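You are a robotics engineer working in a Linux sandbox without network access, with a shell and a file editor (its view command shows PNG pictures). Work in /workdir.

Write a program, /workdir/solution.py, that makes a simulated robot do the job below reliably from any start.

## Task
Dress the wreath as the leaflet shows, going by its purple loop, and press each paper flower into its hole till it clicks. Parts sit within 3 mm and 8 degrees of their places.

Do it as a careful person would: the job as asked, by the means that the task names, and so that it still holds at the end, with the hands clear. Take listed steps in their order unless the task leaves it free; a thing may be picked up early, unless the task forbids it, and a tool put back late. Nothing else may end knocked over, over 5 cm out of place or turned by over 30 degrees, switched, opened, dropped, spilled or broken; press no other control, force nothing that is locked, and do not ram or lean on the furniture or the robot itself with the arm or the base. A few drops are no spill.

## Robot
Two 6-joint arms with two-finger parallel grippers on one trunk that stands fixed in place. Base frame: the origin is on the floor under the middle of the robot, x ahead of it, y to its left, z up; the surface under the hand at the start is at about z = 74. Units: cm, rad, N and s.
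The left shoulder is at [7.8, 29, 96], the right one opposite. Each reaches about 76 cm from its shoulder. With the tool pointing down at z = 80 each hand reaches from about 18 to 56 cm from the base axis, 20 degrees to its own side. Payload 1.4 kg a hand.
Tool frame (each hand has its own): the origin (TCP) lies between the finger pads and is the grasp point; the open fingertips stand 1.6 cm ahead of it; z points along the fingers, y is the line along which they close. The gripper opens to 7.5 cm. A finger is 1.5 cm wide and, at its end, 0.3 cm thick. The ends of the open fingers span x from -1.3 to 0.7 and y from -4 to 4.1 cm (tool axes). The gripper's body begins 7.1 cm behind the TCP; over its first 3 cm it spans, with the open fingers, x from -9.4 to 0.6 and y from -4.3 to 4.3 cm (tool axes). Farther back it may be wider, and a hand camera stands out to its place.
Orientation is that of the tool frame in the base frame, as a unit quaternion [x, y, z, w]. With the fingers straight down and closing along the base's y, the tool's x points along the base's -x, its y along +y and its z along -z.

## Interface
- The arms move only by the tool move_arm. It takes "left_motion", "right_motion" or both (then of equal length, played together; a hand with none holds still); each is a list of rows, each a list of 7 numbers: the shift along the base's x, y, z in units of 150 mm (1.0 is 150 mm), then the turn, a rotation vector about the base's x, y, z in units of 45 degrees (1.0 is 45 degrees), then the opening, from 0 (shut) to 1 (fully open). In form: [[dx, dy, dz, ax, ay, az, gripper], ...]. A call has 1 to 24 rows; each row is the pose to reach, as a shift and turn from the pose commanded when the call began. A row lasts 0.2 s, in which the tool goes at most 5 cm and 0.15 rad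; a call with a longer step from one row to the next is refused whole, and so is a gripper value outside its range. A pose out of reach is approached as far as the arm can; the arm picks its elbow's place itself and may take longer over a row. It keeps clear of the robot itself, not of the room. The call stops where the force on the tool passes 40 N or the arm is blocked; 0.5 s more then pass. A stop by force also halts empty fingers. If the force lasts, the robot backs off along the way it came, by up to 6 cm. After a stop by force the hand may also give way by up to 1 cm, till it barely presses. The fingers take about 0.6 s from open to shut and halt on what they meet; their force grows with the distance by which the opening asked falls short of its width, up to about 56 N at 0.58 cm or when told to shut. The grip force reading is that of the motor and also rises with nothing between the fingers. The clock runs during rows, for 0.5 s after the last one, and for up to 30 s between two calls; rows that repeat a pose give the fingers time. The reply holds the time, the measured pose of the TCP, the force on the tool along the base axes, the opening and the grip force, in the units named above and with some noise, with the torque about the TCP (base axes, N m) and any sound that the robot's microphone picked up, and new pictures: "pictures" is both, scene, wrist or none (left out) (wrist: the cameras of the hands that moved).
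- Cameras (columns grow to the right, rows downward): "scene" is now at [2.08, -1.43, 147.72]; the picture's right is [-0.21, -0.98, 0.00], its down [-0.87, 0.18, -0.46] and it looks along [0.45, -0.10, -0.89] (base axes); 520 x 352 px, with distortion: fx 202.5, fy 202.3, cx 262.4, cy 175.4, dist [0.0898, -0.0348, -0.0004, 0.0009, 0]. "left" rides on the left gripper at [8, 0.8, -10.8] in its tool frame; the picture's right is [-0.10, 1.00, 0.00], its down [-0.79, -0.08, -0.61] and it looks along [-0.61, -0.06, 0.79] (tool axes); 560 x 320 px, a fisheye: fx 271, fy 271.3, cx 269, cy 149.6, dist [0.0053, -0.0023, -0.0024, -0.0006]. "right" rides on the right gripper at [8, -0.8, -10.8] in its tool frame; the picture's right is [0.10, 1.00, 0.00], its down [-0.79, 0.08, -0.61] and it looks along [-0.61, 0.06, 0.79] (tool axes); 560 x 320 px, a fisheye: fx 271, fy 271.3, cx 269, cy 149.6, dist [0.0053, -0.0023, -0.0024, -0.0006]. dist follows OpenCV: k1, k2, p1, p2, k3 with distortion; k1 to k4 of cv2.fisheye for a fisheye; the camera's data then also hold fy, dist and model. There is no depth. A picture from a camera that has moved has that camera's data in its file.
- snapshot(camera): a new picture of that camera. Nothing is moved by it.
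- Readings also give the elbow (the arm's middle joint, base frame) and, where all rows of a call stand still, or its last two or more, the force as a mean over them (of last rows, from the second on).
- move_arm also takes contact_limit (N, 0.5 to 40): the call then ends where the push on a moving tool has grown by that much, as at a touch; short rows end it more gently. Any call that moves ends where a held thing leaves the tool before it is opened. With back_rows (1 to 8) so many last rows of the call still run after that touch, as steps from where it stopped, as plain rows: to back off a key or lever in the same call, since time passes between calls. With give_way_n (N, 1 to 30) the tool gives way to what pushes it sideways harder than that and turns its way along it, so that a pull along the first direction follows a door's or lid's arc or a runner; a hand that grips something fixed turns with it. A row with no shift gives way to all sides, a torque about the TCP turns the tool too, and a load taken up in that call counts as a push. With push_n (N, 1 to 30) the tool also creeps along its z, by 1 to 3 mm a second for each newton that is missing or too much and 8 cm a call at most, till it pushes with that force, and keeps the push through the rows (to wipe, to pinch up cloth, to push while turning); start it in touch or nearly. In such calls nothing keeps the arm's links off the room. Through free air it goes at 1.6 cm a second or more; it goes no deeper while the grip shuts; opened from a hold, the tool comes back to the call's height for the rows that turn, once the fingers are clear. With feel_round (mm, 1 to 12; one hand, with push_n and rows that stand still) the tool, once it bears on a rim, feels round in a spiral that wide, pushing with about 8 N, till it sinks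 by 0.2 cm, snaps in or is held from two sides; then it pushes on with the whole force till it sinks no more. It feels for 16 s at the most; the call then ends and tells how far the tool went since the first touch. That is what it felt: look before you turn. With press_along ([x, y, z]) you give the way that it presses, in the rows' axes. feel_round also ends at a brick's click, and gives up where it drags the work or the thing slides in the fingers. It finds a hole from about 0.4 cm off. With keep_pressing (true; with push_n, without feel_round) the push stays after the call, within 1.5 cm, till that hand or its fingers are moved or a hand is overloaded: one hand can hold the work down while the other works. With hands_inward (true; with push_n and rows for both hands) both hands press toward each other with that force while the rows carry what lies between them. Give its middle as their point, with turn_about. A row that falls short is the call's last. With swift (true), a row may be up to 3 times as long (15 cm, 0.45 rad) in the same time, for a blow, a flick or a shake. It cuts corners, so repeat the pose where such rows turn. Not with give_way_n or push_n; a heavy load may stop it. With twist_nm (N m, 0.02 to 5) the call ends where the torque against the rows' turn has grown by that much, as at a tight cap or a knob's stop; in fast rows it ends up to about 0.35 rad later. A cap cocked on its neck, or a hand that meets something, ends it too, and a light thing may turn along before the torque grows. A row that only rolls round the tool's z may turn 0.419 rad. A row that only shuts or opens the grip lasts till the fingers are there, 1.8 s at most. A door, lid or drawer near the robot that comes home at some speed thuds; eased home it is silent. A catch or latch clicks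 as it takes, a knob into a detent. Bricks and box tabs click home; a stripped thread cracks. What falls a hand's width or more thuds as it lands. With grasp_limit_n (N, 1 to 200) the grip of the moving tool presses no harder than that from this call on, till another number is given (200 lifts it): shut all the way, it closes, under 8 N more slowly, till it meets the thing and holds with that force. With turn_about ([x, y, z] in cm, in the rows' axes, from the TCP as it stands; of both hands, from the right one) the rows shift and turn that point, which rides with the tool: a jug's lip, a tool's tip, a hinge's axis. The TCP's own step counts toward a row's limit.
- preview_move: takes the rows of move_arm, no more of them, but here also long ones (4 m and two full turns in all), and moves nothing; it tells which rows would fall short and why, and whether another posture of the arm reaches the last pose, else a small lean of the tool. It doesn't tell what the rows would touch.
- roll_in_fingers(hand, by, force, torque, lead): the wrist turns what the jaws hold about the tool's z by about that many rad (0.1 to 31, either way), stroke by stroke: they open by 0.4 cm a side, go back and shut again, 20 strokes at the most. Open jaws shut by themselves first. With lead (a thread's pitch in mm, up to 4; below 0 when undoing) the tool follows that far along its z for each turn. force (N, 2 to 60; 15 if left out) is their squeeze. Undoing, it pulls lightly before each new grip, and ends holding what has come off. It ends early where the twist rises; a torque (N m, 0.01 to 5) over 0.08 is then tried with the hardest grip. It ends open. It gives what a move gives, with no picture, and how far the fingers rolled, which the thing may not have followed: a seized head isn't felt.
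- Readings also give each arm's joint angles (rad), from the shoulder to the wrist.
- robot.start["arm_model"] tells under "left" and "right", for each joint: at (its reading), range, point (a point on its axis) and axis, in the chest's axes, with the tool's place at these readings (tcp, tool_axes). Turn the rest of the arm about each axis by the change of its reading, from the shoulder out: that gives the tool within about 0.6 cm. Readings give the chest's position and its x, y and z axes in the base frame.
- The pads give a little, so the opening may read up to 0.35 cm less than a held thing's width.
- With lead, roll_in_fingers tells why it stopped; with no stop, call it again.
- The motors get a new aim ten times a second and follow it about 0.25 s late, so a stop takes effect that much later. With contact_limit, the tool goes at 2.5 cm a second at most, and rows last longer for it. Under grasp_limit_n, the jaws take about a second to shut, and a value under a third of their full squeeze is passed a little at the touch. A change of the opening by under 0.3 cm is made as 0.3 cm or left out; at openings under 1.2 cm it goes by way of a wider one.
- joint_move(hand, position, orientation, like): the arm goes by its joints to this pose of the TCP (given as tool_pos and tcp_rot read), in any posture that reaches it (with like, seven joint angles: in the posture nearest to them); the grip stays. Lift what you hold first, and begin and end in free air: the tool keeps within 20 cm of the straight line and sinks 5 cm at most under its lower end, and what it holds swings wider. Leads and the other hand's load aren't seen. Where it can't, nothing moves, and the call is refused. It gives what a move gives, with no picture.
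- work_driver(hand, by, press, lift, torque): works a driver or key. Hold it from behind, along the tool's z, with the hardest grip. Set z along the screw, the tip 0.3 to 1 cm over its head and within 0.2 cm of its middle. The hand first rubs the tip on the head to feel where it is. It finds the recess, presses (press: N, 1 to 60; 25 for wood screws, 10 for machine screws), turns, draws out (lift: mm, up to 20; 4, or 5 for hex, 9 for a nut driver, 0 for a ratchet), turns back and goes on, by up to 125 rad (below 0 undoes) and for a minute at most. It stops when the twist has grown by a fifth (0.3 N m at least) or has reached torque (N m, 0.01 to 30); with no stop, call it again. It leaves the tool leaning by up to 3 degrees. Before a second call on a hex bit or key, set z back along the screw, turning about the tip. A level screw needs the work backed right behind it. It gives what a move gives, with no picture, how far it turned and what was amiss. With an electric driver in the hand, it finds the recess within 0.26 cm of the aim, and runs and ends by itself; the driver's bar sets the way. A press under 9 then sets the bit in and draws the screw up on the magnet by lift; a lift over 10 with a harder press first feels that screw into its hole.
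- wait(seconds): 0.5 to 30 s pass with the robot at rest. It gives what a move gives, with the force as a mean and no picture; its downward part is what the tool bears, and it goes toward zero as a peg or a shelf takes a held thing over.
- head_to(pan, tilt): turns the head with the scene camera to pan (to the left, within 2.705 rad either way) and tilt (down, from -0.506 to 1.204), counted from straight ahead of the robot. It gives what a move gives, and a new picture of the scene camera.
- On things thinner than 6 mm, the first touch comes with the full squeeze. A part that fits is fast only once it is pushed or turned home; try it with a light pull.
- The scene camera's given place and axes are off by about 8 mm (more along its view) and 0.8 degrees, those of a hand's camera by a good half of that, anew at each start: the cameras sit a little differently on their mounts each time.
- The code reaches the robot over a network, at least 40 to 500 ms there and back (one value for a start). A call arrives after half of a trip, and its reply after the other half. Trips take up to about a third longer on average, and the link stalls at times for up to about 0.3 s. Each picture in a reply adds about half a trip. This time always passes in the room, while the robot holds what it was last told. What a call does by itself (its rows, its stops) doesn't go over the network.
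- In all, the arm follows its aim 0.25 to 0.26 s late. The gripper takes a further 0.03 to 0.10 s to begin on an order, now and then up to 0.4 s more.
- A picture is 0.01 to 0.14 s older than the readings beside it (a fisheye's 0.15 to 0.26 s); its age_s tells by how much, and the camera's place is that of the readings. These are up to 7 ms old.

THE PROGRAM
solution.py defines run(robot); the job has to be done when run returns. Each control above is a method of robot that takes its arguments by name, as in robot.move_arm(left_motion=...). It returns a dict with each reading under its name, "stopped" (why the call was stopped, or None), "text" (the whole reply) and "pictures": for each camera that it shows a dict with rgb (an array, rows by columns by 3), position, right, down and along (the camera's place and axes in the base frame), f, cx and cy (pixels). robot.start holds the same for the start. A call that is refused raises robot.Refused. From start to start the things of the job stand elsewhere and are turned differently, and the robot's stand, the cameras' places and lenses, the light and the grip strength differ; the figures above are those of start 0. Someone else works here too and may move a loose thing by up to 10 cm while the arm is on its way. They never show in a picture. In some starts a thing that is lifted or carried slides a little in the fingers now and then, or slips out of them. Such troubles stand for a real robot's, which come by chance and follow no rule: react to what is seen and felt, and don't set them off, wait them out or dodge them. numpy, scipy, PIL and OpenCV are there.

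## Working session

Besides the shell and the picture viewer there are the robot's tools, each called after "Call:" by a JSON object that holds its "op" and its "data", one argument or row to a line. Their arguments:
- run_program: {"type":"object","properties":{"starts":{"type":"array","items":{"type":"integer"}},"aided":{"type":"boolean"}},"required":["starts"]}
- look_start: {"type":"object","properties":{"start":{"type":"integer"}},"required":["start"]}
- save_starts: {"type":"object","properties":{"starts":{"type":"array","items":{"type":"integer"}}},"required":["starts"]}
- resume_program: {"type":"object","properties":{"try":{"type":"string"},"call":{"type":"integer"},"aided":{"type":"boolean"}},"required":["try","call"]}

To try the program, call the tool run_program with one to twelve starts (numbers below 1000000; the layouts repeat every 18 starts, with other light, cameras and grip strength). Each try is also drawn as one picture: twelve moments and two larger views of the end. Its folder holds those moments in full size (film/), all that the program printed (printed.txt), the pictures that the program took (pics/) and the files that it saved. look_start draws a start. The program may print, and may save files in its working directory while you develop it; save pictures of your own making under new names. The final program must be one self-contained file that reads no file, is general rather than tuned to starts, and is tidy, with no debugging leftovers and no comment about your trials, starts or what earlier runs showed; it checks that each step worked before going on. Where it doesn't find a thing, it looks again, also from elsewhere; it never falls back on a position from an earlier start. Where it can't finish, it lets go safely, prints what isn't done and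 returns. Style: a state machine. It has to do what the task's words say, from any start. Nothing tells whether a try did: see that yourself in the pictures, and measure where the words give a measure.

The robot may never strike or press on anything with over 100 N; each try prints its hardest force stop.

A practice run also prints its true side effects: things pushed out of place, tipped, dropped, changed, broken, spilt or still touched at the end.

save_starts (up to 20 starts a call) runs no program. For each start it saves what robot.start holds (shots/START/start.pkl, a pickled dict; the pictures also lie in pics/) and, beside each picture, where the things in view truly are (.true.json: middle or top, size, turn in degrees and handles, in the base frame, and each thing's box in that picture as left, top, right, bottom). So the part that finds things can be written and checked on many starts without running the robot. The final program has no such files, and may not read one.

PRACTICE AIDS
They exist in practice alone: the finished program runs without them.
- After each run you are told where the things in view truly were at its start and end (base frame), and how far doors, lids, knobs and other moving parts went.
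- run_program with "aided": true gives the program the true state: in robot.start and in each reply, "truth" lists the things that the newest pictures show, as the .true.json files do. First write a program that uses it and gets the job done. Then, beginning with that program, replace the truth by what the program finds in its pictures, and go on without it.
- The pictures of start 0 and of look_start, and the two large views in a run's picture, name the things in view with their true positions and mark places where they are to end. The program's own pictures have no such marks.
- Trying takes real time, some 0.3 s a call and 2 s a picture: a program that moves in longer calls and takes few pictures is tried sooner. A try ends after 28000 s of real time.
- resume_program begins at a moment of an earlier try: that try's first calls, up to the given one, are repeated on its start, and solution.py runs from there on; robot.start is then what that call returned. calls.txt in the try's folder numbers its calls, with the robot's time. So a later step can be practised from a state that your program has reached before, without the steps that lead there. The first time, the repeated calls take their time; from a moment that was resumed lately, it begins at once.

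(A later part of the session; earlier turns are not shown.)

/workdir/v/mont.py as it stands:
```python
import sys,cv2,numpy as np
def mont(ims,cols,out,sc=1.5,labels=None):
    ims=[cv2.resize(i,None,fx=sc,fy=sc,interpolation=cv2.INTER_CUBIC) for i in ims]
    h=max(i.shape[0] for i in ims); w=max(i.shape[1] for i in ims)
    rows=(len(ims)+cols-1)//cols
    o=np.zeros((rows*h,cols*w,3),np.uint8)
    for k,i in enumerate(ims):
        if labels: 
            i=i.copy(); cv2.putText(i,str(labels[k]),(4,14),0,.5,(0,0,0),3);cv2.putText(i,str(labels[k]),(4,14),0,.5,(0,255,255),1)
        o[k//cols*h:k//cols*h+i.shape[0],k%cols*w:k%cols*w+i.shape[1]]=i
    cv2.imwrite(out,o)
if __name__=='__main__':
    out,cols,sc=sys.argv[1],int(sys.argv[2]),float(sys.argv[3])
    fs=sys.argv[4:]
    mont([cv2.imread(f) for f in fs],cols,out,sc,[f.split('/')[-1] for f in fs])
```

View /workdir/runs/019_start21/film.png

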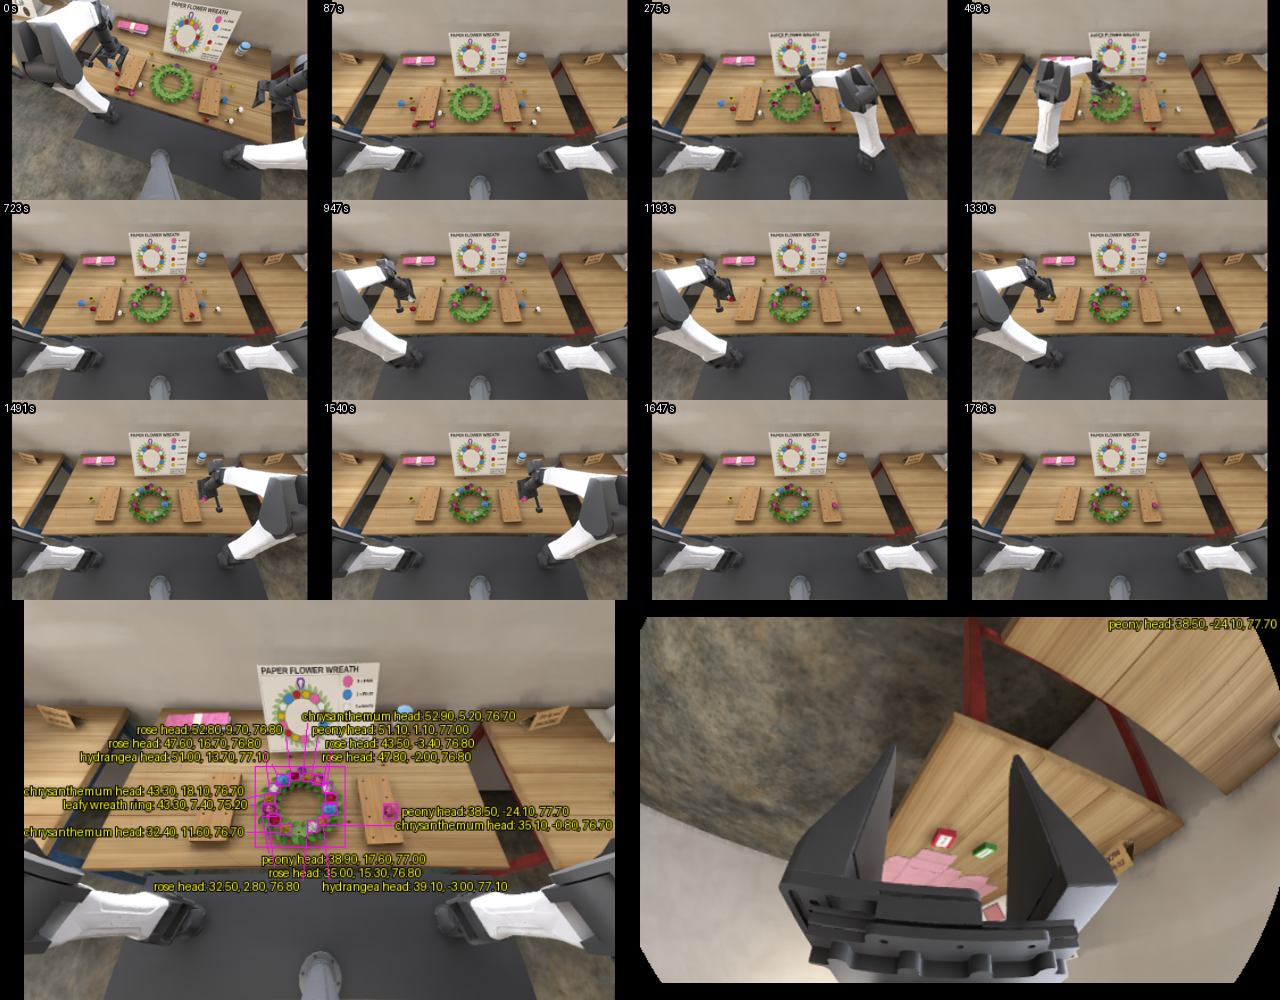

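```bash
cd /workdir; python3 v/sum.py 019_start19,019_start24,019_start25,019_start26 | sed -E 's/(FINDW C\([-0-9,]*\)\([-0-9,]*\) TH[0-9]+ ){2,}/FINDWxN /g' | cut -c1-260
```

```text
== 019_start19 
44 I r yellow t0/t0@21,-23
49 I l yellow NOFIT
57 I r yellow t0/t0@21,-23
62 I l yellow t0/t0@21,-23 Tl4.19 ghost yellow [ 20.6 -22.5 77.6] ? tries 1.5
80 I l white t63/t63@39,18 Tl1.89 C(43,-10)(42,-7) TH6 +-0.85 ok !snap P21:-1.45t2 ghost yellow [ 20.6 -22.5 77.6] ? tries 1.5
112 I r pink t0/t0@59,-26 Tr0.47 C(32,3)(28,4) TH10 --0.5 +-1.0 ok !snap P21:-1.4t2 ghost yellow [ 20.6 -22.5 77.6] ? tries 1.5
146 I r pink t0/t0@62,-37 Tr0.66 C(32,-2)(31,-1) TH7 +-0.9 ok !snap P21:-1.4t2 ghost yellow [ 20.6 -22.5 77.6] ? tries 1.5
175 I r red t63/t63@35,-42 Tr2.83 ghost yellow [ 20.6 -22.5 77.6] ? tries 1.5
190 I r red t63/t63@35,-42 Tr3.4 C(32,16)(33,17) TH9 +-0.65 ok !snap P21:-1.45t0 ghost yellow [ 20.6 -22.5 77.6] ? tries 1.5
220 I l yellow t0/t0@46,20 Tl1.93 C(30,5)(32,6) TH5 +-0.7 ok !snap P21:-1.4t0 ghost yellow [ 20.6 -22.5 77.6] ? tries 1.5
254 I l blue t0/t0@40,44 Tl0.49 C(30,-2)(30,-2) TH4 +-0.7 ok !snap P21:-1.4t0 ghost yellow [ 20.6 -22.5 77.6] ? tries 1.5
282 I l red t63/t63@24,20 Tl1.51 C(33,-13)(31,-13) TH3 +-0.75 ok !snap P21:-1.45t1 ghost yellow [ 20.6 -22.5 77.6] ? tries 1.5
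318 I l yellow t0/t0@56,39 Tl1.97 C(33,-1)(30,0) TH0 +-0.8 ok !snap P21:-1.4t2 ghost yellow [ 20.6 -22.5 77.6] ? tries 1.5
359 I l pink NOFIT ghost yellow [ 20.6 -22.5 77.6] ? tries 1.5
363 I l pink t0/t0@24,43 Tl1.1 C(30,8)(32,4) TH1 +-0.8 ok !snap P21:-1.4t2 ghost yellow [ 20.6 -22.5 77.6] ? tries 1.5
394 I l yellow t0/t0@63,38 Tl2.18 C(32,10)(32,5) TH11 -0.8 --0.1 +-0.7 ok !snap P21:-1.4t3 ghost yellow [ 20.6 -22.5 77.6] ? tries 1.5
436 I r blue t0/t0@45,-42 Tr0.49 C(30,-1)(34,3) TH13 +-0.6 ok !snap P21:-1.4t1 ghost yellow [ 20.6 -22.5 77.6] ? tries 1.5
464 I r yellow NOFIT
468 SWEEP
472 I r yellow t0/t0@40,-13 Tr3.72 C(33,-1)(34,2) TH8 FINDWxN !LEFT LAY BAD SEAT 0 [ 36.38 -32.78 75.9 ] {'name': 'chrysan BAD SEAT 1 [ 33.62 -29.24 75.9 ] {'name': 'peony h BAD SEAT 3 [ 33.31 -20.46 75.9 ] {'name': 'rose he BAD SEAT 4 [ 35.82 -16.74 75.9 ] {'
523 SWEEP ghost yellow [ 38. -36.5 76.8] ? tries 0 BAD SEAT 0 [ 36.38 -32.78 75.9 ] {'name': 'chrysan BAD SEAT 1 [ 33.62 -29.24 75.9 ] {'name': 'peony h BAD SEAT 3 [ 33.31 -20.46 75.9 ] {'name': 'rose he BAD SEAT 4 [ 35.82 -16.74 75.9 ] {'name': 'hydrang BAD S
529 I r yellow NOFIT BAD SEAT 0 [ 36.38 -32.78 75.9 ] {'name': 'chrysan BAD SEAT 1 [ 33.62 -29.24 75.9 ] {'name': 'peony h BAD SEAT 3 [ 33.31 -20.46 75.9 ] {'name': 'rose he BAD SEAT 4 [ 35.82 -16.74 75.9 ] {'name': 'hydrang BAD SEAT 5 [ 39.63 -14.36 75.9 ] {'
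533 SWEEP ghost yellow [ 38.8 -35.8 76.8] ? tries 0 BAD SEAT 0 [ 36.38 -32.78 75.9 ] {'name': 'chrysan BAD SEAT 1 [ 33.62 -29.24 75.9 ] {'name': 'peony h BAD SEAT 3 [ 33.31 -20.46 75.9 ] {'name': 'rose he BAD SEAT 4 [ 35.82 -16.74 75.9 ] {'name': 'hydrang BAD 
539 I r yellow NOFIT BAD SEAT 0 [ 36.38 -32.78 75.9 ] {'name': 'chrysan BAD SEAT 1 [ 33.62 -29.24 75.9 ] {'name': 'peony h BAD SEAT 3 [ 33.31 -20.46 75.9 ] {'name': 'rose he BAD SEAT 4 [ 35.82 -16.74 75.9 ] {'name': 'hydrang BAD SEAT 5 [ 39.63 -14.36 75.9 ] {'
543 SWEEP BAD SEAT 0 [ 36.38 -32.78 75.9 ] {'name': 'chrysan BAD SEAT 1 [ 33.62 -29.24 75.9 ] {'name': 'peony h BAD SEAT 3 [ 33.31 -20.46 75.9 ] {'name': 'rose he BAD SEAT 4 [ 35.82 -16.74 75.9 ] {'name': 'hydrang BAD SEAT 5 [ 39.63 -14.36 75.9 ] {'name': 'chr
549 I r yellow t140/t145@19,-28 BAD SEAT 0 [ 36.38 -32.78 75.9 ] {'name': 'chrysan BAD SEAT 1 [ 33.62 -29.24 75.9 ] {'name': 'peony h BAD SEAT 3 [ 33.31 -20.46 75.9 ] {'name': 'rose he BAD SEAT 4 [ 35.82 -16.74 75.9 ] {'name': 'hydrang BAD SEAT 5 [ 39.63 -14.3
555 I r white t63/t63@24,-39 Tr8.27 C(-72,-3) LAY BAD SEAT 0 [ 36.25 -32.46 75.9 ] {'name': 'chrysan BAD SEAT 1 [ 33.55 -28.88 75.9 ] {'name': 'peony h BAD SEAT 3 [ 33.39 -20.09 75.9 ] {'name': 'rose he BAD SEAT 4 [ 35.97 -16.41 75.9 ] {'name': 'hydrang BAD SE
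572 I r white t63/t64@35,-42 Tr2.08 C(33,0)(50,-1) C(52,0)(56,2) TH12 FINDWxN FINDW C(49,11)(66,17) C(70,18) LAY BAD SEAT 0 [ 39.92 -33.42 75.9 ] {'name': 'chrysan BAD SEAT 1 [ 36.91 -30.08 75.9 ] {'name': 'peony h BAD SEAT 3 [ 35.99 -21.34 75.9 ] {'name': 'ro
621 I r white t0/t0@41,-44 Tr1.85 C(33,2)(34,3) TH12 FINDWxN FINDW C(60,-4) LAY BAD SEAT 0 [ 40.2 -33.82 75.9 ] {'name': 'chrysant BAD SEAT 1 [ 37.08 -30.59 75.9 ] {'name': 'peony h BAD SEAT 3 [ 35.86 -21.89 75.9 ] {'name': 'rose he BAD SEAT 4 [ 37.96 -17.92 7
672 I r yellow t141/t145@19,-28 Tr19.26 C(-163,3) LAY BAD SEAT 0 [ 40.3 -33.82 75.9 ] {'name': 'chrysant BAD SEAT 1 [ 37.18 -30.59 75.9 ] {'name': 'peony h BAD SEAT 3 [ 35.96 -21.89 75.9 ] {'name': 'rose he BAD SEAT 4 [ 38.06 -17.92 75.9 ] {'name': 'hydrang BA
690 I r yellow t180/t180@27,-32 Tl16.15 C(144,2) LAY BAD SEAT 0 [ 40.3 -33.82 75.9 ] {'name': 'chrysant BAD SEAT 1 [ 37.18 -30.59 75.9 ] {'name': 'peony h BAD SEAT 3 [ 35.96 -21.89 75.9 ] {'name': 'rose he BAD SEAT 4 [ 38.06 -17.92 75.9 ] {'name': 'hydrang BAD
710 I r yellow t180/t180@27,-34 Tr16.09 C(-128,0) LAY BAD SEAT 0 [ 40.3 -33.82 75.9 ] {'name': 'chrysant BAD SEAT 1 [ 37.18 -30.59 75.9 ] {'name': 'peony h BAD SEAT 3 [ 35.96 -21.89 75.9 ] {'name': 'rose he BAD SEAT 4 [ 38.06 -17.92 75.9 ] {'name': 'hydrang BA
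730 I r yellow t114/t113@29,-34 Tr13.73 C(91,-4) LAY BAD SEAT 0 [ 40.3 -33.82 75.9 ] {'name': 'chrysant BAD SEAT 1 [ 37.18 -30.59 75.9 ] {'name': 'peony h BAD SEAT 3 [ 35.96 -21.89 75.9 ] {'name': 'rose he BAD SEAT 4 [ 38.06 -17.92 75.9 ] {'name': 'hydrang BAD
748 I l red t63/t63@34,47 Tl7.05 C(-67,0) LAY BAD SEAT 0 [ 40.3 -33.82 75.9 ] {'name': 'chrysant BAD SEAT 1 [ 37.18 -30.59 75.9 ] {'name': 'peony h BAD SEAT 3 [ 35.96 -21.89 75.9 ] {'name': 'rose he BAD SEAT 4 [ 38.06 -17.92 75.9 ] {'name': 'hydrang BAD SEAT 5
766 I r red t63/t64@38,16 Tr1.08 C(33,2)(30,2) TH14 -2.15 FINDWxN FINDW C(33,-1) LAY BAD SEAT 0 [ 47.5 -37.75 75.9 ] {'name': 'chrysant BAD SEAT 1 [ 43.02 -37.44 75.9 ] {'name': 'peony h BAD SEAT 3 [ 36.29 -31.79 75.9 ] {'name': 'rose he BAD SEAT 4 [ 35.2 -27.
868 I r yellow t52/t52@34,-41 Tr6.06 C(29,-2)(29,-1) TH8 FINDWxN FINDW C(27,-3) LAY BAD SEAT 0 [ 47.5 -37.75 75.9 ] {'name': 'chrysant BAD SEAT 1 [ 43.02 -37.44 75.9 ] {'name': 'peony h BAD SEAT 3 [ 36.29 -31.79 75.9 ] {'name': 'rose he BAD SEAT 4 [ 35.2 -27.4
925 I r white t180/t180@41,-5 Tr12.56 C(-125,-1) LAY BAD SEAT 0 [ 47.5 -37.75 75.9 ] {'name': 'chrysant BAD SEAT 1 [ 43.02 -37.44 75.9 ] {'name': 'peony h BAD SEAT 3 [ 36.29 -31.79 75.9 ] {'name': 'rose he BAD SEAT 4 [ 35.2 -27.43 75.9 ] {'name': 'hydrange BAD
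944 I r white t63/t64@41,-5 Tr1.72 C(27,1)(25,1) TH2 FINDWxN FINDW C(11,1) LAY BAD SEAT 0 [ 51.99 -36.05 75.9 ] {'name': 'chrysan BAD SEAT 1 [ 47.67 -37.28 75.9 ] {'name': 'peony h BAD SEAT 3 [ 39.42 -34.28 75.9 ] {'name': 'rose he BAD SEAT 4 [ 36.91 -30.56 75
989 I r white t63/t64@48,-50 Tr2.49 C(37,-14)(34,-12) TH2 FINDWxN FINDW C(36,-13) LAY BAD SEAT 0 [ 55.79 -33.89 75.9 ] {'name': 'chrysan BAD SEAT 1 [ 52.3 -36.71 75.9 ] {'name': 'peony he BAD SEAT 3 [ 43.53 -37.17 75.9 ] {'name': 'rose he BAD SEAT 4 [ 39.76 -3
END seated 11 clock 2222.0
== 019_start24 
44 I l red t63/t63@28,31 Tl7.01 C(-64,8) LAY
62 I l red t63/t64@38,28 Tl0.71 C(40,-2)(40,1) TH14 --0.25 --0.55 +-1.25 ok !snap P21:-1.45t1
100 I l yellow t0/t0@30,15 Tl1.79 C(32,-3)(32,-4) TH11 --0.3 +-0.8 ok !snap P21:-1.4t0
138 I r white t63/t63@29,-24 Tr1.42 C(38,4)(35,4) TH2 +-0.65 ok !snap P21:-1.45t1
167 I r yellow t0/t0@72,-39 Tr4.1 C(39,0)(41,4) TH0 --0.0 --0.3 +-0.8 ok !snap P21:-1.4t2
207 I r pink t0/t0@59,-46 Tr1.09
220 I r pink t0/t0@59,-46 Tr1.11 C(26,-4)(24,2) TH1 LAY
242 I l pink t0/t0@30,22 Tl0.82 C(30,-2)(32,0) TH10 +-0.8 ok !snap P21:-1.4t2
271 I r pink t0/t0@65,-19 Tr1.51 C(37,1)(39,1) TH1 -0.0 -0.0 -0.0 -0.0 FINDW C(42,1)(37,2) TH1 -0.0 --0.6 +-1.1 ok !snap P21:-1.4t2
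348 I l white t101/t100@36,34 Tl6.87 C(-66,-1) LAY
366 I l white t63/t62@39,28 Tl1.14 C(35,0)(37,2) TH12 +-0.75 ok !snap P21:-1.45t2
394 I l blue t0/t0@67,35 Tl1.11 C(34,0)(34,-2) TH13 +-0.7 ok !snap P21:-1.4t1
428 I r red t63/t63@30,-12 Tr0.62 C(32,-2)(32,-2) TH3 --0.65 +-1.15 ok !snap P21:-1.45t1
468 I r blue t0/t0@42,-48 Tr0.46 C(31,-2)(32,-1) TH4 --0.3 +-0.9 ok !snap P21:-1.4t0
499 I r white t63/t63@50,-20 Tr1.27 C(37,-7)(37,-7) TH6 --0.55 +-1.15 ok !snap P21:-1.45t0
531 I l red t63/t63@42,41 Tl6.61 C(-68,1) LAY
548 I l red t63/t64@42,42 Tl0.91 C(32,0)(30,1) TH9 +-0.75 ok !snap P21:-1.45t2
581 I l yellow t0/t0@51,22 Tl2.74 C(30,-6)(34,-2) TH8 +-0.9 ok !snap P21:-1.4t3
613 I l yellow t0/t0@62,26 Tl3.37 C(32,2)(31,5) TH5 FINDWxN FINDW C(34,1) LAY
695 I r pink t56/t56@38,-17 Tr1.47 C(32,-2)(32,0) TH7 FINDWxN FINDW C(30,-4) LAY
END seated 13 clock 1609.6
== 019_start25 
44 I r red t63/t63@30,3 Tl0.73 C(38,7)(40,7) TH3 --0.35 +-0.95 ok !snap P21:-1.45t1
80 I r yellow t0/t4@41,-41 Tr2.49 C(35,-2)(36,0) TH0 --1.1 +-1.1 ok !snap P21:-1.4t0
116 I r white t63/t64@31,-48 Tr3.21 C(31,3)(28,2) TH2 --0.35 +-0.95 ok !snap P21:-1.45t2
152 I l red t63/t63@31,16 Tl3.72
166 I l red t63/t64@31,16 Tl3.79 C(38,0)(38,-2) TH9 +-0.75 ok !snap P21:-1.45t1
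201 I r red t101/t101@58,-38 Tr7.74 C(102,2) LAY
220 I r red t63/t64@48,-44 Tr1.07 C(33,10)(32,10) TH14 --0.05 --0.35 +-0.85 ok !snap P21:-1.45t2
260 I r blue t0/t0@40,-64 Tr0.41 C(30,-1)(28,1) TH4 --0.5 +-1.1 ok !snap P21:-1.4t2
291 I r white t101/t101@46,3 Tr7.08 C(-63,2) LAY
310 I r white t63/t64@39,-45 Tr0.68 C(29,3)(29,2) TH6 --0.55 +-1.15 ok !snap P21:-1.45t2
343 I r white t63/t63@56,-59 Tr1.88 C(33,25)(31,26) TH12 --0.05 --0.55 +-0.95 ok !snap P21:-1.45t0
383 I l pink t56/t56@39,26 Tl1.21 C(37,5)(37,7) TH7 +-0.9 ok !snap P21:-1.4t1
414 I l blue t0/t0@66,13 Tl2.66 C(42,1)(45,-1) TH13 -0.0 -0.0 --0.1 FINDW C(48,0)(50,2) TH13 -0.0 -0.0 -0.0 FINDWxN FINDW C(52,1) LAY
520 I r pink t0/t0@69,-47 Tr2.54 C(42,-2)(40,1) TH1 --0.3 --0.5 +-1.2 ok !snap P21:-1.4t4
552 I l yellow t0/t0@44,21 Tl1.87 C(33,-2)(29,-7) TH11 --0.0 --0.4 +-1.0 ok !snap P21:-1.4t0
589 I r pink t0/t0@69,-55 Tr4.85
604 I r pink t56/t56@69,-55 Tr9.06 C(102,9) LAY
622 I r pink t56/t56@47,-50 Tr1.13 C(32,-3)(33,-8) TH10 FINDWxN FINDW C(28,-3) LAY
688 I r yellow t0/t0@62,4
695 I l yellow t0/t0@62,3 Tl3.87 C(33,-5)(33,-3) TH8 FINDWxN FINDW C(33,-5) LAY
777 I l yellow t0/t0@52,26 Tl3.0 C(27,-2)(23,3) TH8 FINDWxN FINDW C(23,-1) LAY
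END seated 11 clock 1896.0
== 019_start26  ghost red [ 23.5 -56. 76.8] ? tries 0
43 I l yellow t0/t0@31,47 Tl1.84 C(27,0)(23,1) TH11 --0.4 +-1.0 ok !snap P21:-1.4t0 ghost red [ 23. -55. 76.8] ? tries 0
75 I r pink t0/t0@33,-16 Tl0.45 C(32,1)(28,0) TH1 +-0.9 ok !snap P21:-1.4t3 ghost red [ 23.2 -55.5 76.8] ? tries 0
106 I l yellow t0/t0@58,26 Tl2.14 C(27,2)(27,0) TH8 --0.5 +-1.1 ok !snap P21:-1.4t3 ghost red [ 23.2 -55.5 76.8] ? tries 0
138 I r white t63/t63@30,-26 Tr2.39 C(36,10)(37,7) TH2 --0.35 +-0.85 ok !snap P21:-1.45t0 ghost red [ 23.2 -55.5 76.8] ? tries 0
173 I r yellow t0/t0@49,-16 Tr1.79 C(33,-2)(31,-3) TH5 --0.3 +-0.8 ok !snap P21:-1.4t0 ghost red [ 23.2 -55.5 76.8] ? tries 0
206 I l red t101/t101@63,34 Tl9.87 C(119,-7) LAY ghost red [ 23.2 -55.5 76.8] ? tries 0
223 I l red t63/t64@51,32 Tl0.79 C(33,-1)(33,-2) TH14 +-1.05 ok !snap P21:-1.45t0 ghost red [ 23.2 -55.8 76.8] ? tries 0
253 I l yellow t0/t0@75,22 Tl12.47 C(43,19)(46,20) TH0 LAY ghost red [ 23.2 -55.8 76.8] ? tries 0
290 I l blue t0/t0@51,45 Tl0.57 C(32,-4)(34,-3) TH13 --0.3 +-0.8 ok !snap P21:-1.4t2 ghost red [ 23.2 -55.5 76.8] ? tries 0
321 I r red t180/t180@33,-38 Tr12.14 C(-128,-1) LAY ghost red [ 23. -55. 76.8] ? tries 0
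340 I l white t0/t0@43,27 Tl1.3 C(31,2)(30,2) TH12 +-0.75 ok !snap P21:-1.45t0 ghost red [ 23. -55. 76.8] ? tries 0
369 I r red t63/t64@33,-37 Tr0.65 C(34,-2)(32,-2) TH3 --0.05 --0.45 +-1.25 ok !snap P21:-1.45t1 ghost red [ 23.2 -55.5 76.8] ? tries 0
403 I l pink t0/t0@29,29 Tl0.61 C(32,-1)(30,0) TH10 +-0.8 ok !snap P21:-1.4t1 ghost red [ 23.2 -55.5 76.8] ? tries 0
432 I r blue t0/t0@65,-18 Tr0.7 C(32,3)(33,3) TH4 +-0.7 ok !snap P21:-1.4t2 ghost red [ 23.2 -55.5 76.8] ? tries 0
461 I r white t63/t63@54,-41 Tr6.83 C(-56,1) LAY ghost red [ 23.2 -55.8 76.8] ? tries 0
478 I r white t63/t64@52,-40 Tr1.24 C(32,-6)(31,-4) TH6 --0.35 +-0.85 ok !snap P21:-1.45t2 ghost red [ 23. -55. 76.8] ? tries 0
517 I r pink t0/t0@43,-40 Tr1.05 C(31,1)(29,3) TH7 FINDWxN FINDW C(30,1) LAY ghost red [ 23. -55. 76.8] ? tries 0
598 I l yellow t52/t52@50,5 Tl9.07 C(44,8)(45,9) TH0 FINDWxN FINDW C(33,10) LAY ghost red [ 23.2 -55.5 76.8] ? tries 0
665 I r red NOFIT ghost red [ 23.2 -55.5 76.8] ? tries 0
669 I r red NOFIT
673 I l red t101/t101@43,39 Tl8.22 C(77,-2) LAY
690 I l red t63/t64@41,41 Tl1.05 C(34,6)(31,5) TH9 +-0.85 ok !snap P21:-1.45t2
END seated 13 clock 1637.7
```

```bash
cd /workdir; python3 v/sum.py 019_start27,019_start31,019_start32,019_start35 | sed -E 's/(FINDW C\([-0-9,]*\)\([-0-9,]*\) TH[0-9]+ ){2,}/FINDWxN /g' | cut -c1-260
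```

```text
== 019_start27 
44 I r red t63/t63@30,-42 Tr0.91 C(38,-7)(38,-8) TH3 --0.45 +-0.95 ok !snap P21:-1.45t2
83 I r white t63/t63@32,-35 Tr1.12 C(36,0)(37,1) TH2 +-0.65 ok !snap P21:-1.45t1
115 I r white t63/t63@48,-33 Tr2.14 C(40,7)(40,5) TH12 --0.05 --0.35 +-0.75 ok !snap P21:-1.45t0
156 I r blue t0/t0@55,-38 Tr0.55 C(36,-2)(37,-2) TH4 --0.3 +-0.8 ok !snap P21:-1.4t1
190 I r yellow t0/t0@46,-54 Tr1.77
204 I r yellow t52/t51@41,-57 Tr6.91 C(29,-4)(30,0) TH0 --0.0 --0.0 +-0.9 ok !snap P21:-1.4t0
244 I r pink t56/t55@34,-52 Tr4.64 C(32,22)(33,22) TH1 LAY
268 I l red t63/t63@34,32 Tl6.68 C(-69,0) LAY
287 I l red t63/t63@40,34 Tl0.75 C(32,0)(31,-1) TH9 +-0.85 ok !snap P21:-1.45t1
315 I l red t63/t63@63,11 Tl11.19 C(-57,11) LAY
335 I r red t63/t64@36,5 Tr1.21 C(40,4)(40,3) TH14 --0.35 +-1.05 ok !snap P21:-1.45t1
376 I l yellow t0/t0@43,10 Tl2.49 C(33,-1)(30,-2) TH11 +-1.0 ok !snap P21:-1.4t0
414 I r pink t0/t0@53,-54 Tr1.19 C(31,1)(30,1) TH1 --0.4 +-0.7 ok !snap P21:-1.4t2
448 I l blue t0/t0@71,19 Tl5.73
464 I l blue t56/t0@72,19 Tl15.03
473 I l pink t0/t0@31,20 Tr0.95 C(32,-3)(33,-5) TH10 -0.0 +-0.7 ok !snap P21:-1.4t0
516 I l yellow t0/t0@49,20 Tl2.89 C(27,-6)(24,-2) TH8 +-1.1 ok !snap P21:-1.4t0
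549 I l white t63/t63@54,7 Tl3.55 C(39,-15)(39,-14) TH6 --0.05 +-0.65 ok !snap P21:-1.45t0
590 I l yellow t0/t0@64,31 Tl6.2 C(34,-5)(34,-2) TH5 LAY
613 I r yellow t52/t52@37,16 Tr3.44 C(29,-12)(28,-8) TH5 FINDWxN --0.0 --0.0 --0.0 --0.3 +-0.9 ok P21:-1.3t0 P26:-1.3t0 P31:-1.3t0 ok P21:-1.3t0 !snap P26:-1.4t0
693 I l blue t0/t0@72,19 Tl5.47 C(42,9)(44,10) TH13 FINDWxN FINDW C(44,11) LAY
763 I r pink t56/t56@49,-39 Tr1.52 C(34,-1)(32,2) TH7 FINDWxN FINDW C(31,2) LAY
END seated 13 clock 1803.7
== 019_start31 
43 SWEEP
47 I l yellow t114/t114@25,19 Tl10.97 C(88,1) LAY
66 I l yellow t52/t52@31,30 Tl2.11 C(33,2)(34,5) TH11 --0.5 +-1.1 ok !snap P21:-1.4t0
104 I l red t63/t63@22,46 Tl1.49 C(32,17)(31,12) TH14 +-0.75 ok !snap P21:-1.45t1
136 I l yellow t0/t0@37,36 Tl2.95 C(29,-1)(30,-2) TH0 --0.0 --0.0 --0.0 +-1.0 ok !snap P21:-1.4t2
185 I l pink t0/t0@44,45 Tl1.16 C(38,1)(41,2) TH10 -0.0 +-0.6 ok !snap P21:-1.4t2
227 I r white t101/t100@31,-13 Tr7.94 C(-70,-6) LAY
247 I r white t63/t64@31,-19 Tr0.58 C(33,2)(30,2) TH2 +-0.85 ok !snap P21:-1.45t1
276 I l red t63/t63@18,-9
283 I r pink t0/t0@55,-16 Tr1.0 C(33,0)(31,5) TH1 +-1.1 ok !snap P21:-1.4t0
314 I l blue t0/t0@45,35 Tl0.49 C(32,-5)(34,-9) TH13 +-1.1 ok !snap P21:-1.4t2
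343 I r yellow t0/t0@20,-18
348 I l yellow t0/t0@20,-19 Tl7.0 !body
363 I r yellow t0/t0@20,-18 Tl7.69 C(-37,-1) LAY
381 I r blue t0/t0@48,-26 Tr0.45 C(32,1)(32,1) TH4 +-0.7 ok !snap P21:-1.4t1
409 I l white t63/t63@54,36 Tl6.92 C(89,2) LAY
427 I l white t63/t64@49,42 Tl1.16 C(35,-2)(35,-1) TH12 --0.05 --0.35 +-0.95 ok !snap P21:-1.45t1
475 I l red t63/t63@36,45 Tl2.21 C(33,4)(31,7) TH9 FINDWxN --0.05 FINDW C(27,7)(26,6) TH9 -0.25 FINDW C(19,2)(21,5) TH9 -0.25 --0.05 --0.05 --0.05 --0.05 -0.05 --0.05 --0.05 --0.05 --0.05 +-1.25 ok !snap P21:-1.45t2
617 I l yellow t0/t0@62,42 Tl3.52 C(25,-12)(29,-11) TH8 --0.0 --0.0 --0.0 --0.3 +-1.0 ok !snap P21:-1.4t4
669 I r white t63/t63@43,-34 Tr1.7 C(38,-4)(39,-2) TH6 +-0.75 ok !snap P21:-1.45t2
701 I r pink t0/t0@30,-33 Tr2.62 C(20,-1)(19,4) TH7 FINDWxN FINDW C(19,-1) LAY
782 I l red t63/t63@18,-9 Tl25.26
798 I r red t63/t63@18,-8 Tl20.09
813 I r yellow t52/t52@29,-19 Tr7.88 C(23,22)(23,19) TH5 FINDWxN --0.2 +-0.8 ok !snap P21:-1.4t2
868 I r red t63/t63@18,-8
873 I l red t63/t63@18,-9 Tl24.72
889 I r red t63/t63@18,-8 Tl21.83 !move_arm ['heard: thud'] ghost red [17.8 -7.6 75.8] ? tries 7.5
903 I r red NOFIT
907 SWEEP ghost red [ 21. -56.8 76.8] ? tries 0
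920 I r red NOFIT
926 SWEEP ghost red [ 21. -57. 76.8] ? tries 0
939 I r red NOFIT
943 SWEEP
END seated 13 clock 2395.1
== 019_start32 
43 I r red t180/t180@20,-35
49 I r yellow t0/t0@20,-21 Tl6.06
64 I r yellow t180/t180@21,-26 Tr13.51 C(150,3) LAY
82 I r yellow t114/t113@30,-29 Tr8.26 C(81,-3) LAY
100 I r yellow t52/t52@33,-30 Tr2.04 C(33,-1)(34,-2) TH0 --0.3 --0.7 +-1.0 ok !snap P21:-1.4t2
148 I r pink t0/t0@22,-46 Tr0.77 C(32,1)(34,2) TH1 --0.2 --0.3 +-1.3 ok !snap P21:-1.4t0
186 I l blue t0/t0@50,36 Tl0.39 C(32,0)(32,0) TH13 +-0.8 ok !snap P21:-1.4t0
214 I l white t180/t180@28,15 Tr11.81 C(-137,4) LAY
233 I l white t63/t64@30,22 Tl0.59 C(32,1)(29,1) TH12 --0.05 --0.35 +-0.85 ok !snap P21:-1.45t1
276 I l red t63/t63@30,40 Tl1.88 C(37,6)(34,4) TH9 +-0.55 ok !snap P21:-1.45t2
306 I l red t63/t63@36,40 Tl0.81 C(38,-5)(36,-6) TH14 --0.05 --0.05 --0.05 +-0.95 ok !snap P21:-1.45t2
381 I l pink t0/t0@22,21 Tr2.33 C(31,-9)(32,-8) TH10 +-0.8 ok !snap P21:-1.4t3
410 I l yellow t0/t0@43,37 Tl1.82 C(32,2)(32,3) TH5 +-0.8 ok P21:-1.3t0 P26:-1.3t0 P31:-1.3t0 ok !snap P21:-1.4t0
453 I r white t63/t63@52,-49 Tr1.02 C(39,22)(38,23) TH2 FINDWxN --0.35 +-0.85 ok !snap P21:-1.45t0
509 I l yellow t0/t0@47,17 Tr2.72 C(29,-1)(30,0) TH11 --0.0 --0.0 --0.7 +-1.1 ok P21:-1.3t2 !snap P26:-1.4t2
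559 I r pink t56/t56@28,-42 Tr7.15 C(-66,3) LAY
577 I r pink t56/t56@30,-44 Tr0.73 C(32,0)(29,2) TH7 --0.7 +-1.1 ok !snap P21:-1.4t3
610 I l yellow t0/t0@60,26 Tl3.07 C(29,1)(27,0) TH8 -0.5 --0.6 --1.1 C(11,0)(11,1) TH8 -0.4 C(-9,6) LAY
700 I r blue t0/t0@57,-27 Tr1.21 C(32,-1)(30,0) TH4 --0.3 +-0.8 ok !snap P21:-1.4t2
735 I r white t63/t63@60,-39 Tr7.26 C(83,1) LAY
753 I r white t63/t64@50,-44 Tr1.26 C(33,13)(30,14) TH6 --0.35 --0.35 +-1.25 ok !snap P21:-1.35t4
789 I r red t180/t180@20,-35 Tr17.41 C(145,-6) LAY
808 I r red t63/t64@29,-32 Tr1.87 C(32,-3)(30,0) TH3 --0.05 --0.05 --0.55 +-1.15 ok !snap P21:-1.45t0
850 I l yellow t52/t52@35,23 Tl3.22 C(27,1)(25,1) TH8 FINDW C(25,1)(25,2) TH8 --0.0 --0.0 --0.0 --1.3 --0.6 --1.1 -0.5 C(1,-1)(-5,-2) TH8 FINDW C(-3,-1) LAY
951 I l yellow t52/t52@35,27 Tl3.25 C(23,2)(24,-2) TH8 FINDWxN FINDW C(25,-3) LAY
END seated 14 clock 2099.3
== 019_start35  ghost white [ 64. -44.5 76.8] ? tries 0
44 I r red t63/t63@26,-33 Tr2.27 C(39,5) ghost white [ 64. -44.5 76.8] ? tries 0
62 I r red t63/t63@25,-33 Tr2.15 C(37,7)(36,10) TH3 --0.55 +-1.15 ok !snap P21:-1.45t2 ghost white [ 64. -44.5 76.8] ? tries 0
96 I r blue t56/t56@25,-45 Tr3.15 C(28,0)(28,4) TH4 --0.5 +-1.2 ok P21:-1.3t2 !snap P26:-1.4t2 ghost white [ 64. -44.5 76.8] ? tries 0
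135 I r yellow t0/t0@24,12 Tr1.95 !body C(32,2)(33,1) TH0 --0.0 --0.0 +-1.1 ok P21:-1.3t2 !snap P26:-1.4t1 ghost white [ 64.2 -44.5 76.8] ? tries 0
179 I r pink t0/t0@35,-33 Tr0.65 C(32,2)(35,-1) TH1 --0.6 +-1.1 ok !snap P21:-1.4t0 ghost white [ 64. -44.5 76.8] ? tries 0
213 I r white t63/t63@53,-32 Tr7.07 C(81,2) LAY ghost white [ 64.2 -44.5 76.8] ? tries 0
231 I r white t63/t64@50,-39 Tr1.13 C(33,0)(31,2) TH2 +-0.85 ok !snap P21:-1.45t1 ghost white [ 64. -44.5 76.8] ? tries 0
267 I l red t63/t63@32,31 Tl1.51 C(32,-10)(32,-11) TH9 +4.9 NOT C(35,-13)(36,-12) TH14 LAY ghost white [ 64. -44.5 76.8] ? tries 0
314 I r yellow t52/t51@32,5
320 I l yellow t52/t51@32,4 Tl3.69 C(31,11)(31,12) TH11 +-0.9 ok !snap P21:-1.4t2 ghost white [ 64. -44.5 76.8] ? tries 0
357 I l red t63/t63@32,31 Tl0.98 C(32,-13)(32,-14) TH9 +-0.75 ok !snap P21:-1.45t0 ghost white [ 64.2 -44.5 76.8] ? tries 0
393 I r white t63/t63@65,-46 Tr1.8 C(30,9)(29,8) TH12 --0.35 +-1.05 ok !snap P21:-1.45t3
426 I l red t63/t63@62,6 Tl14.95 !LEFT ghost red [ 18.2 -60.2 76.8] ? tries 0
443 I r red NOFIT ghost red [ 18.2 -59.8 76.8] ? tries 0
447 I r red NOFIT
451 SWEEP
487 SWEEP
523 SWEEP
559 SWEEP
593 I l blue t56/t56@47,26 Tl1.17 C(30,1)(30,-2) TH13 -0.0 -0.0 --0.2 -0.0 --0.2 +-1.0 ok !snap P21:-1.4t1
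658 I r pink t0/t0@36,-56 Tr0.7 C(32,0)(31,4) TH7 --1.3 -0.0 -0.0 --0.1 C(53,2)(54,1) TH7 --1.1 --1.3 --1.1 -0.1 -1.6 -0.0 LAY
816 I r pink t56/t56@35,7
822 I l pink t56/t56@35,6 Tl1.18 C(32,-8)(29,-7) TH7 --0.3 +-0.9 ok !snap P21:-1.4t2
861 I r yellow t0/t0@48,-53 Tr2.74 C(32,7)(32,13) TH5 C(34,49) LAY
889 I r yellow t52/t52@48,-40 Tr4.08
904 I l yellow t0/t0@48,8 Tl3.72 C(35,9)(34,8) TH5 --0.0 LAY
937 I l yellow t114/t113@39,8 Tl9.62 C(-67,-9) LAY
955 I l yellow t52/t52@41,13 Tl3.08 C(25,0)(25,-5) TH8 FINDWxN --0.3 +-0.8 ok !snap P21:-1.4t2
END seated 11 clock 2642.3
```

```bash
cd /workdir; cat v/show.py; cat v/pics.py; cat v/n.sh; for s in 18 20 21 22 24 25 26 27 31 32 35; do echo -n "$s: "; grep "eyelets None" runs/019_start$s/notes.txt | cut -d: -f1 | tr '\n' ' '; echo; done
```

```text
# python3 v/show.py cols size run:idx[:x,y,z] ...   crops round a base-frame point (default: the job's flower), with the believed flower drawn
exec(open('/workdir/v/rr.py').read())
cols,size=int(sys.argv[1]),int(sys.argv[2]); ims=[];lab=[];RS={}
for a in sys.argv[3:]:
    name,idx,*pt=a.split(':'); r=RS.setdefault(name,None) or Run(name); RS[name]=r
    for i in map(int,idx.split(',')):
        while not r.L[i][2].get('pictures'): i+=1
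        v=r.view(i); j=thaw(([f for f in r.frozen if f[0]>=i] or r.frozen[-1:])[0][2],None); f=j.flower
        hold=r.job(i).hold
        if hold and v.arm:
            V=[x for x in views(r) if x[0]==i]; h=(V[-1][3] or V[-1][2] if V[-1][1]=='peg' else V[-1][2]) if V else j.hold or hold
            p,M=v.arm.pose(); f=Flower(h.colour,p+M@h.waist,M@h.axis); c=f.tip+f.axis*(1 if size<100 else 2)
        else: c=f.waist
        if pt: c=np.array(eval(pt[0]),float)
        x,y=v.project(c).round().astype(int)-size//2; z=1500//cols/size
        im=cv2.warpAffine(u8(v.rgb[...,::-1]*1.15),np.array([[z,0,-x*z+(z-1)/2],[0,z,-y*z+(z-1)/2]]),(int(size*z),)*2,flags=cv2.INTER_CUBIC)
        if f.axis is not None and not pt:
            for prof in (f.kind.bloom,PEG_PROFILE,COLLAR_PROFILE):
                q=((v.project(lathe(prof,f.tip,f.axis))-[x,y])*z+(z-1)/2).astype(np.int32); cv2.polylines(im,[cv2.convexHull(q)],True,(255,255,0),1)
        ims.append(im); lab.append(f'{name[9:]}/{i}')
mont(ims,cols,'/workdir/v/a.png',1,lab)
# python3 v/pics.py run cols scale crop(x0,y0,x1,y1|all) idx...
import sys,pickle,cv2
sys.path.insert(0,'/workdir/v')
from mont import mont
run,cols,sc,crop=sys.argv[1],int(sys.argv[2]),float(sys.argv[3]),sys.argv[4]
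L=pickle.load(open(run+'/log.pkl','rb')); ims=[];lab=[]
idx=[]
for a in sys.argv[5:]:
    idx+=list(range(int(a.split('-')[0]),min(len(L),int(a.split('-')[1])+1))) if '-' in a else [int(a)]
for i in idx:
    for c,p in L[i][2].get('pictures',{}).items():
        im=p['rgb'][...,::-1]
        if crop!='all': x0,y0,x1,y1=map(int,crop.split(',')); im=im[y0:y1,x0:x1]
        ims.append(im.copy()); lab.append(f'{i}{c[0]}')
mont(ims,cols,'/workdir/v/a.png',sc,lab)
#!/bin/bash
# v/n.sh run from to [grep]
awk -F: -v a=$2 -v b=$3 '($1+0>=a && $1+0<=b && $1 ~ /^[0-9]+$/) || $1 !~ /^[0-9]+$/' /workdir/runs/$1/notes.txt | grep -E "${4:-.}" | sed -E 's/ +/ /g; s/\[ /[/g; s/ \]/]/g; s/ cpu [0-9]+//; s/head.lean.side/hls/; s/the commanded pose is now the measured one//; s/hand out of reach, approached as far as the arm can//' | cut -c1-${W:-190}
18: 504 512 520 528 536 544 552 560 587 668 678 686 711 719 781 789 828 874 882 
20: 429 451 459 549 557 565 573 581 589 597 605 843 851 859 867 875 883 
21: 412 420 428 436 444 557 606 633 713 721 729 737 745 753 761 769 
22: 871 916 924 932 940 
24: 315 629 637 645 653 661 669 677 685 713 721 729 737 745 
25: 444 462 470 478 486 494 502 510 638 646 654 662 670 678 711 719 727 735 743 751 759 767 793 801 809 817 825 833 841 849 
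26: 532 540 548 556 564 572 580 588 615 623 631 639 647 655 
27: 629 637 645 713 721 729 737 745 753 779 787 795 803 811 819 
31: 490 498 506 514 531 551 716 724 732 740 748 756 764 772 829 837 
32: 468 476 484 869 941 968 976 984 
35: 972 980 988 996 
```

```bash
cd /workdir; python3 v/show.py 4 260 019_start18:504,587,668,711 019_start20:429,549 019_start21:412,713 019_start22:916 019_start24:629 019_start25:462,711
```

```text
(no output)
```

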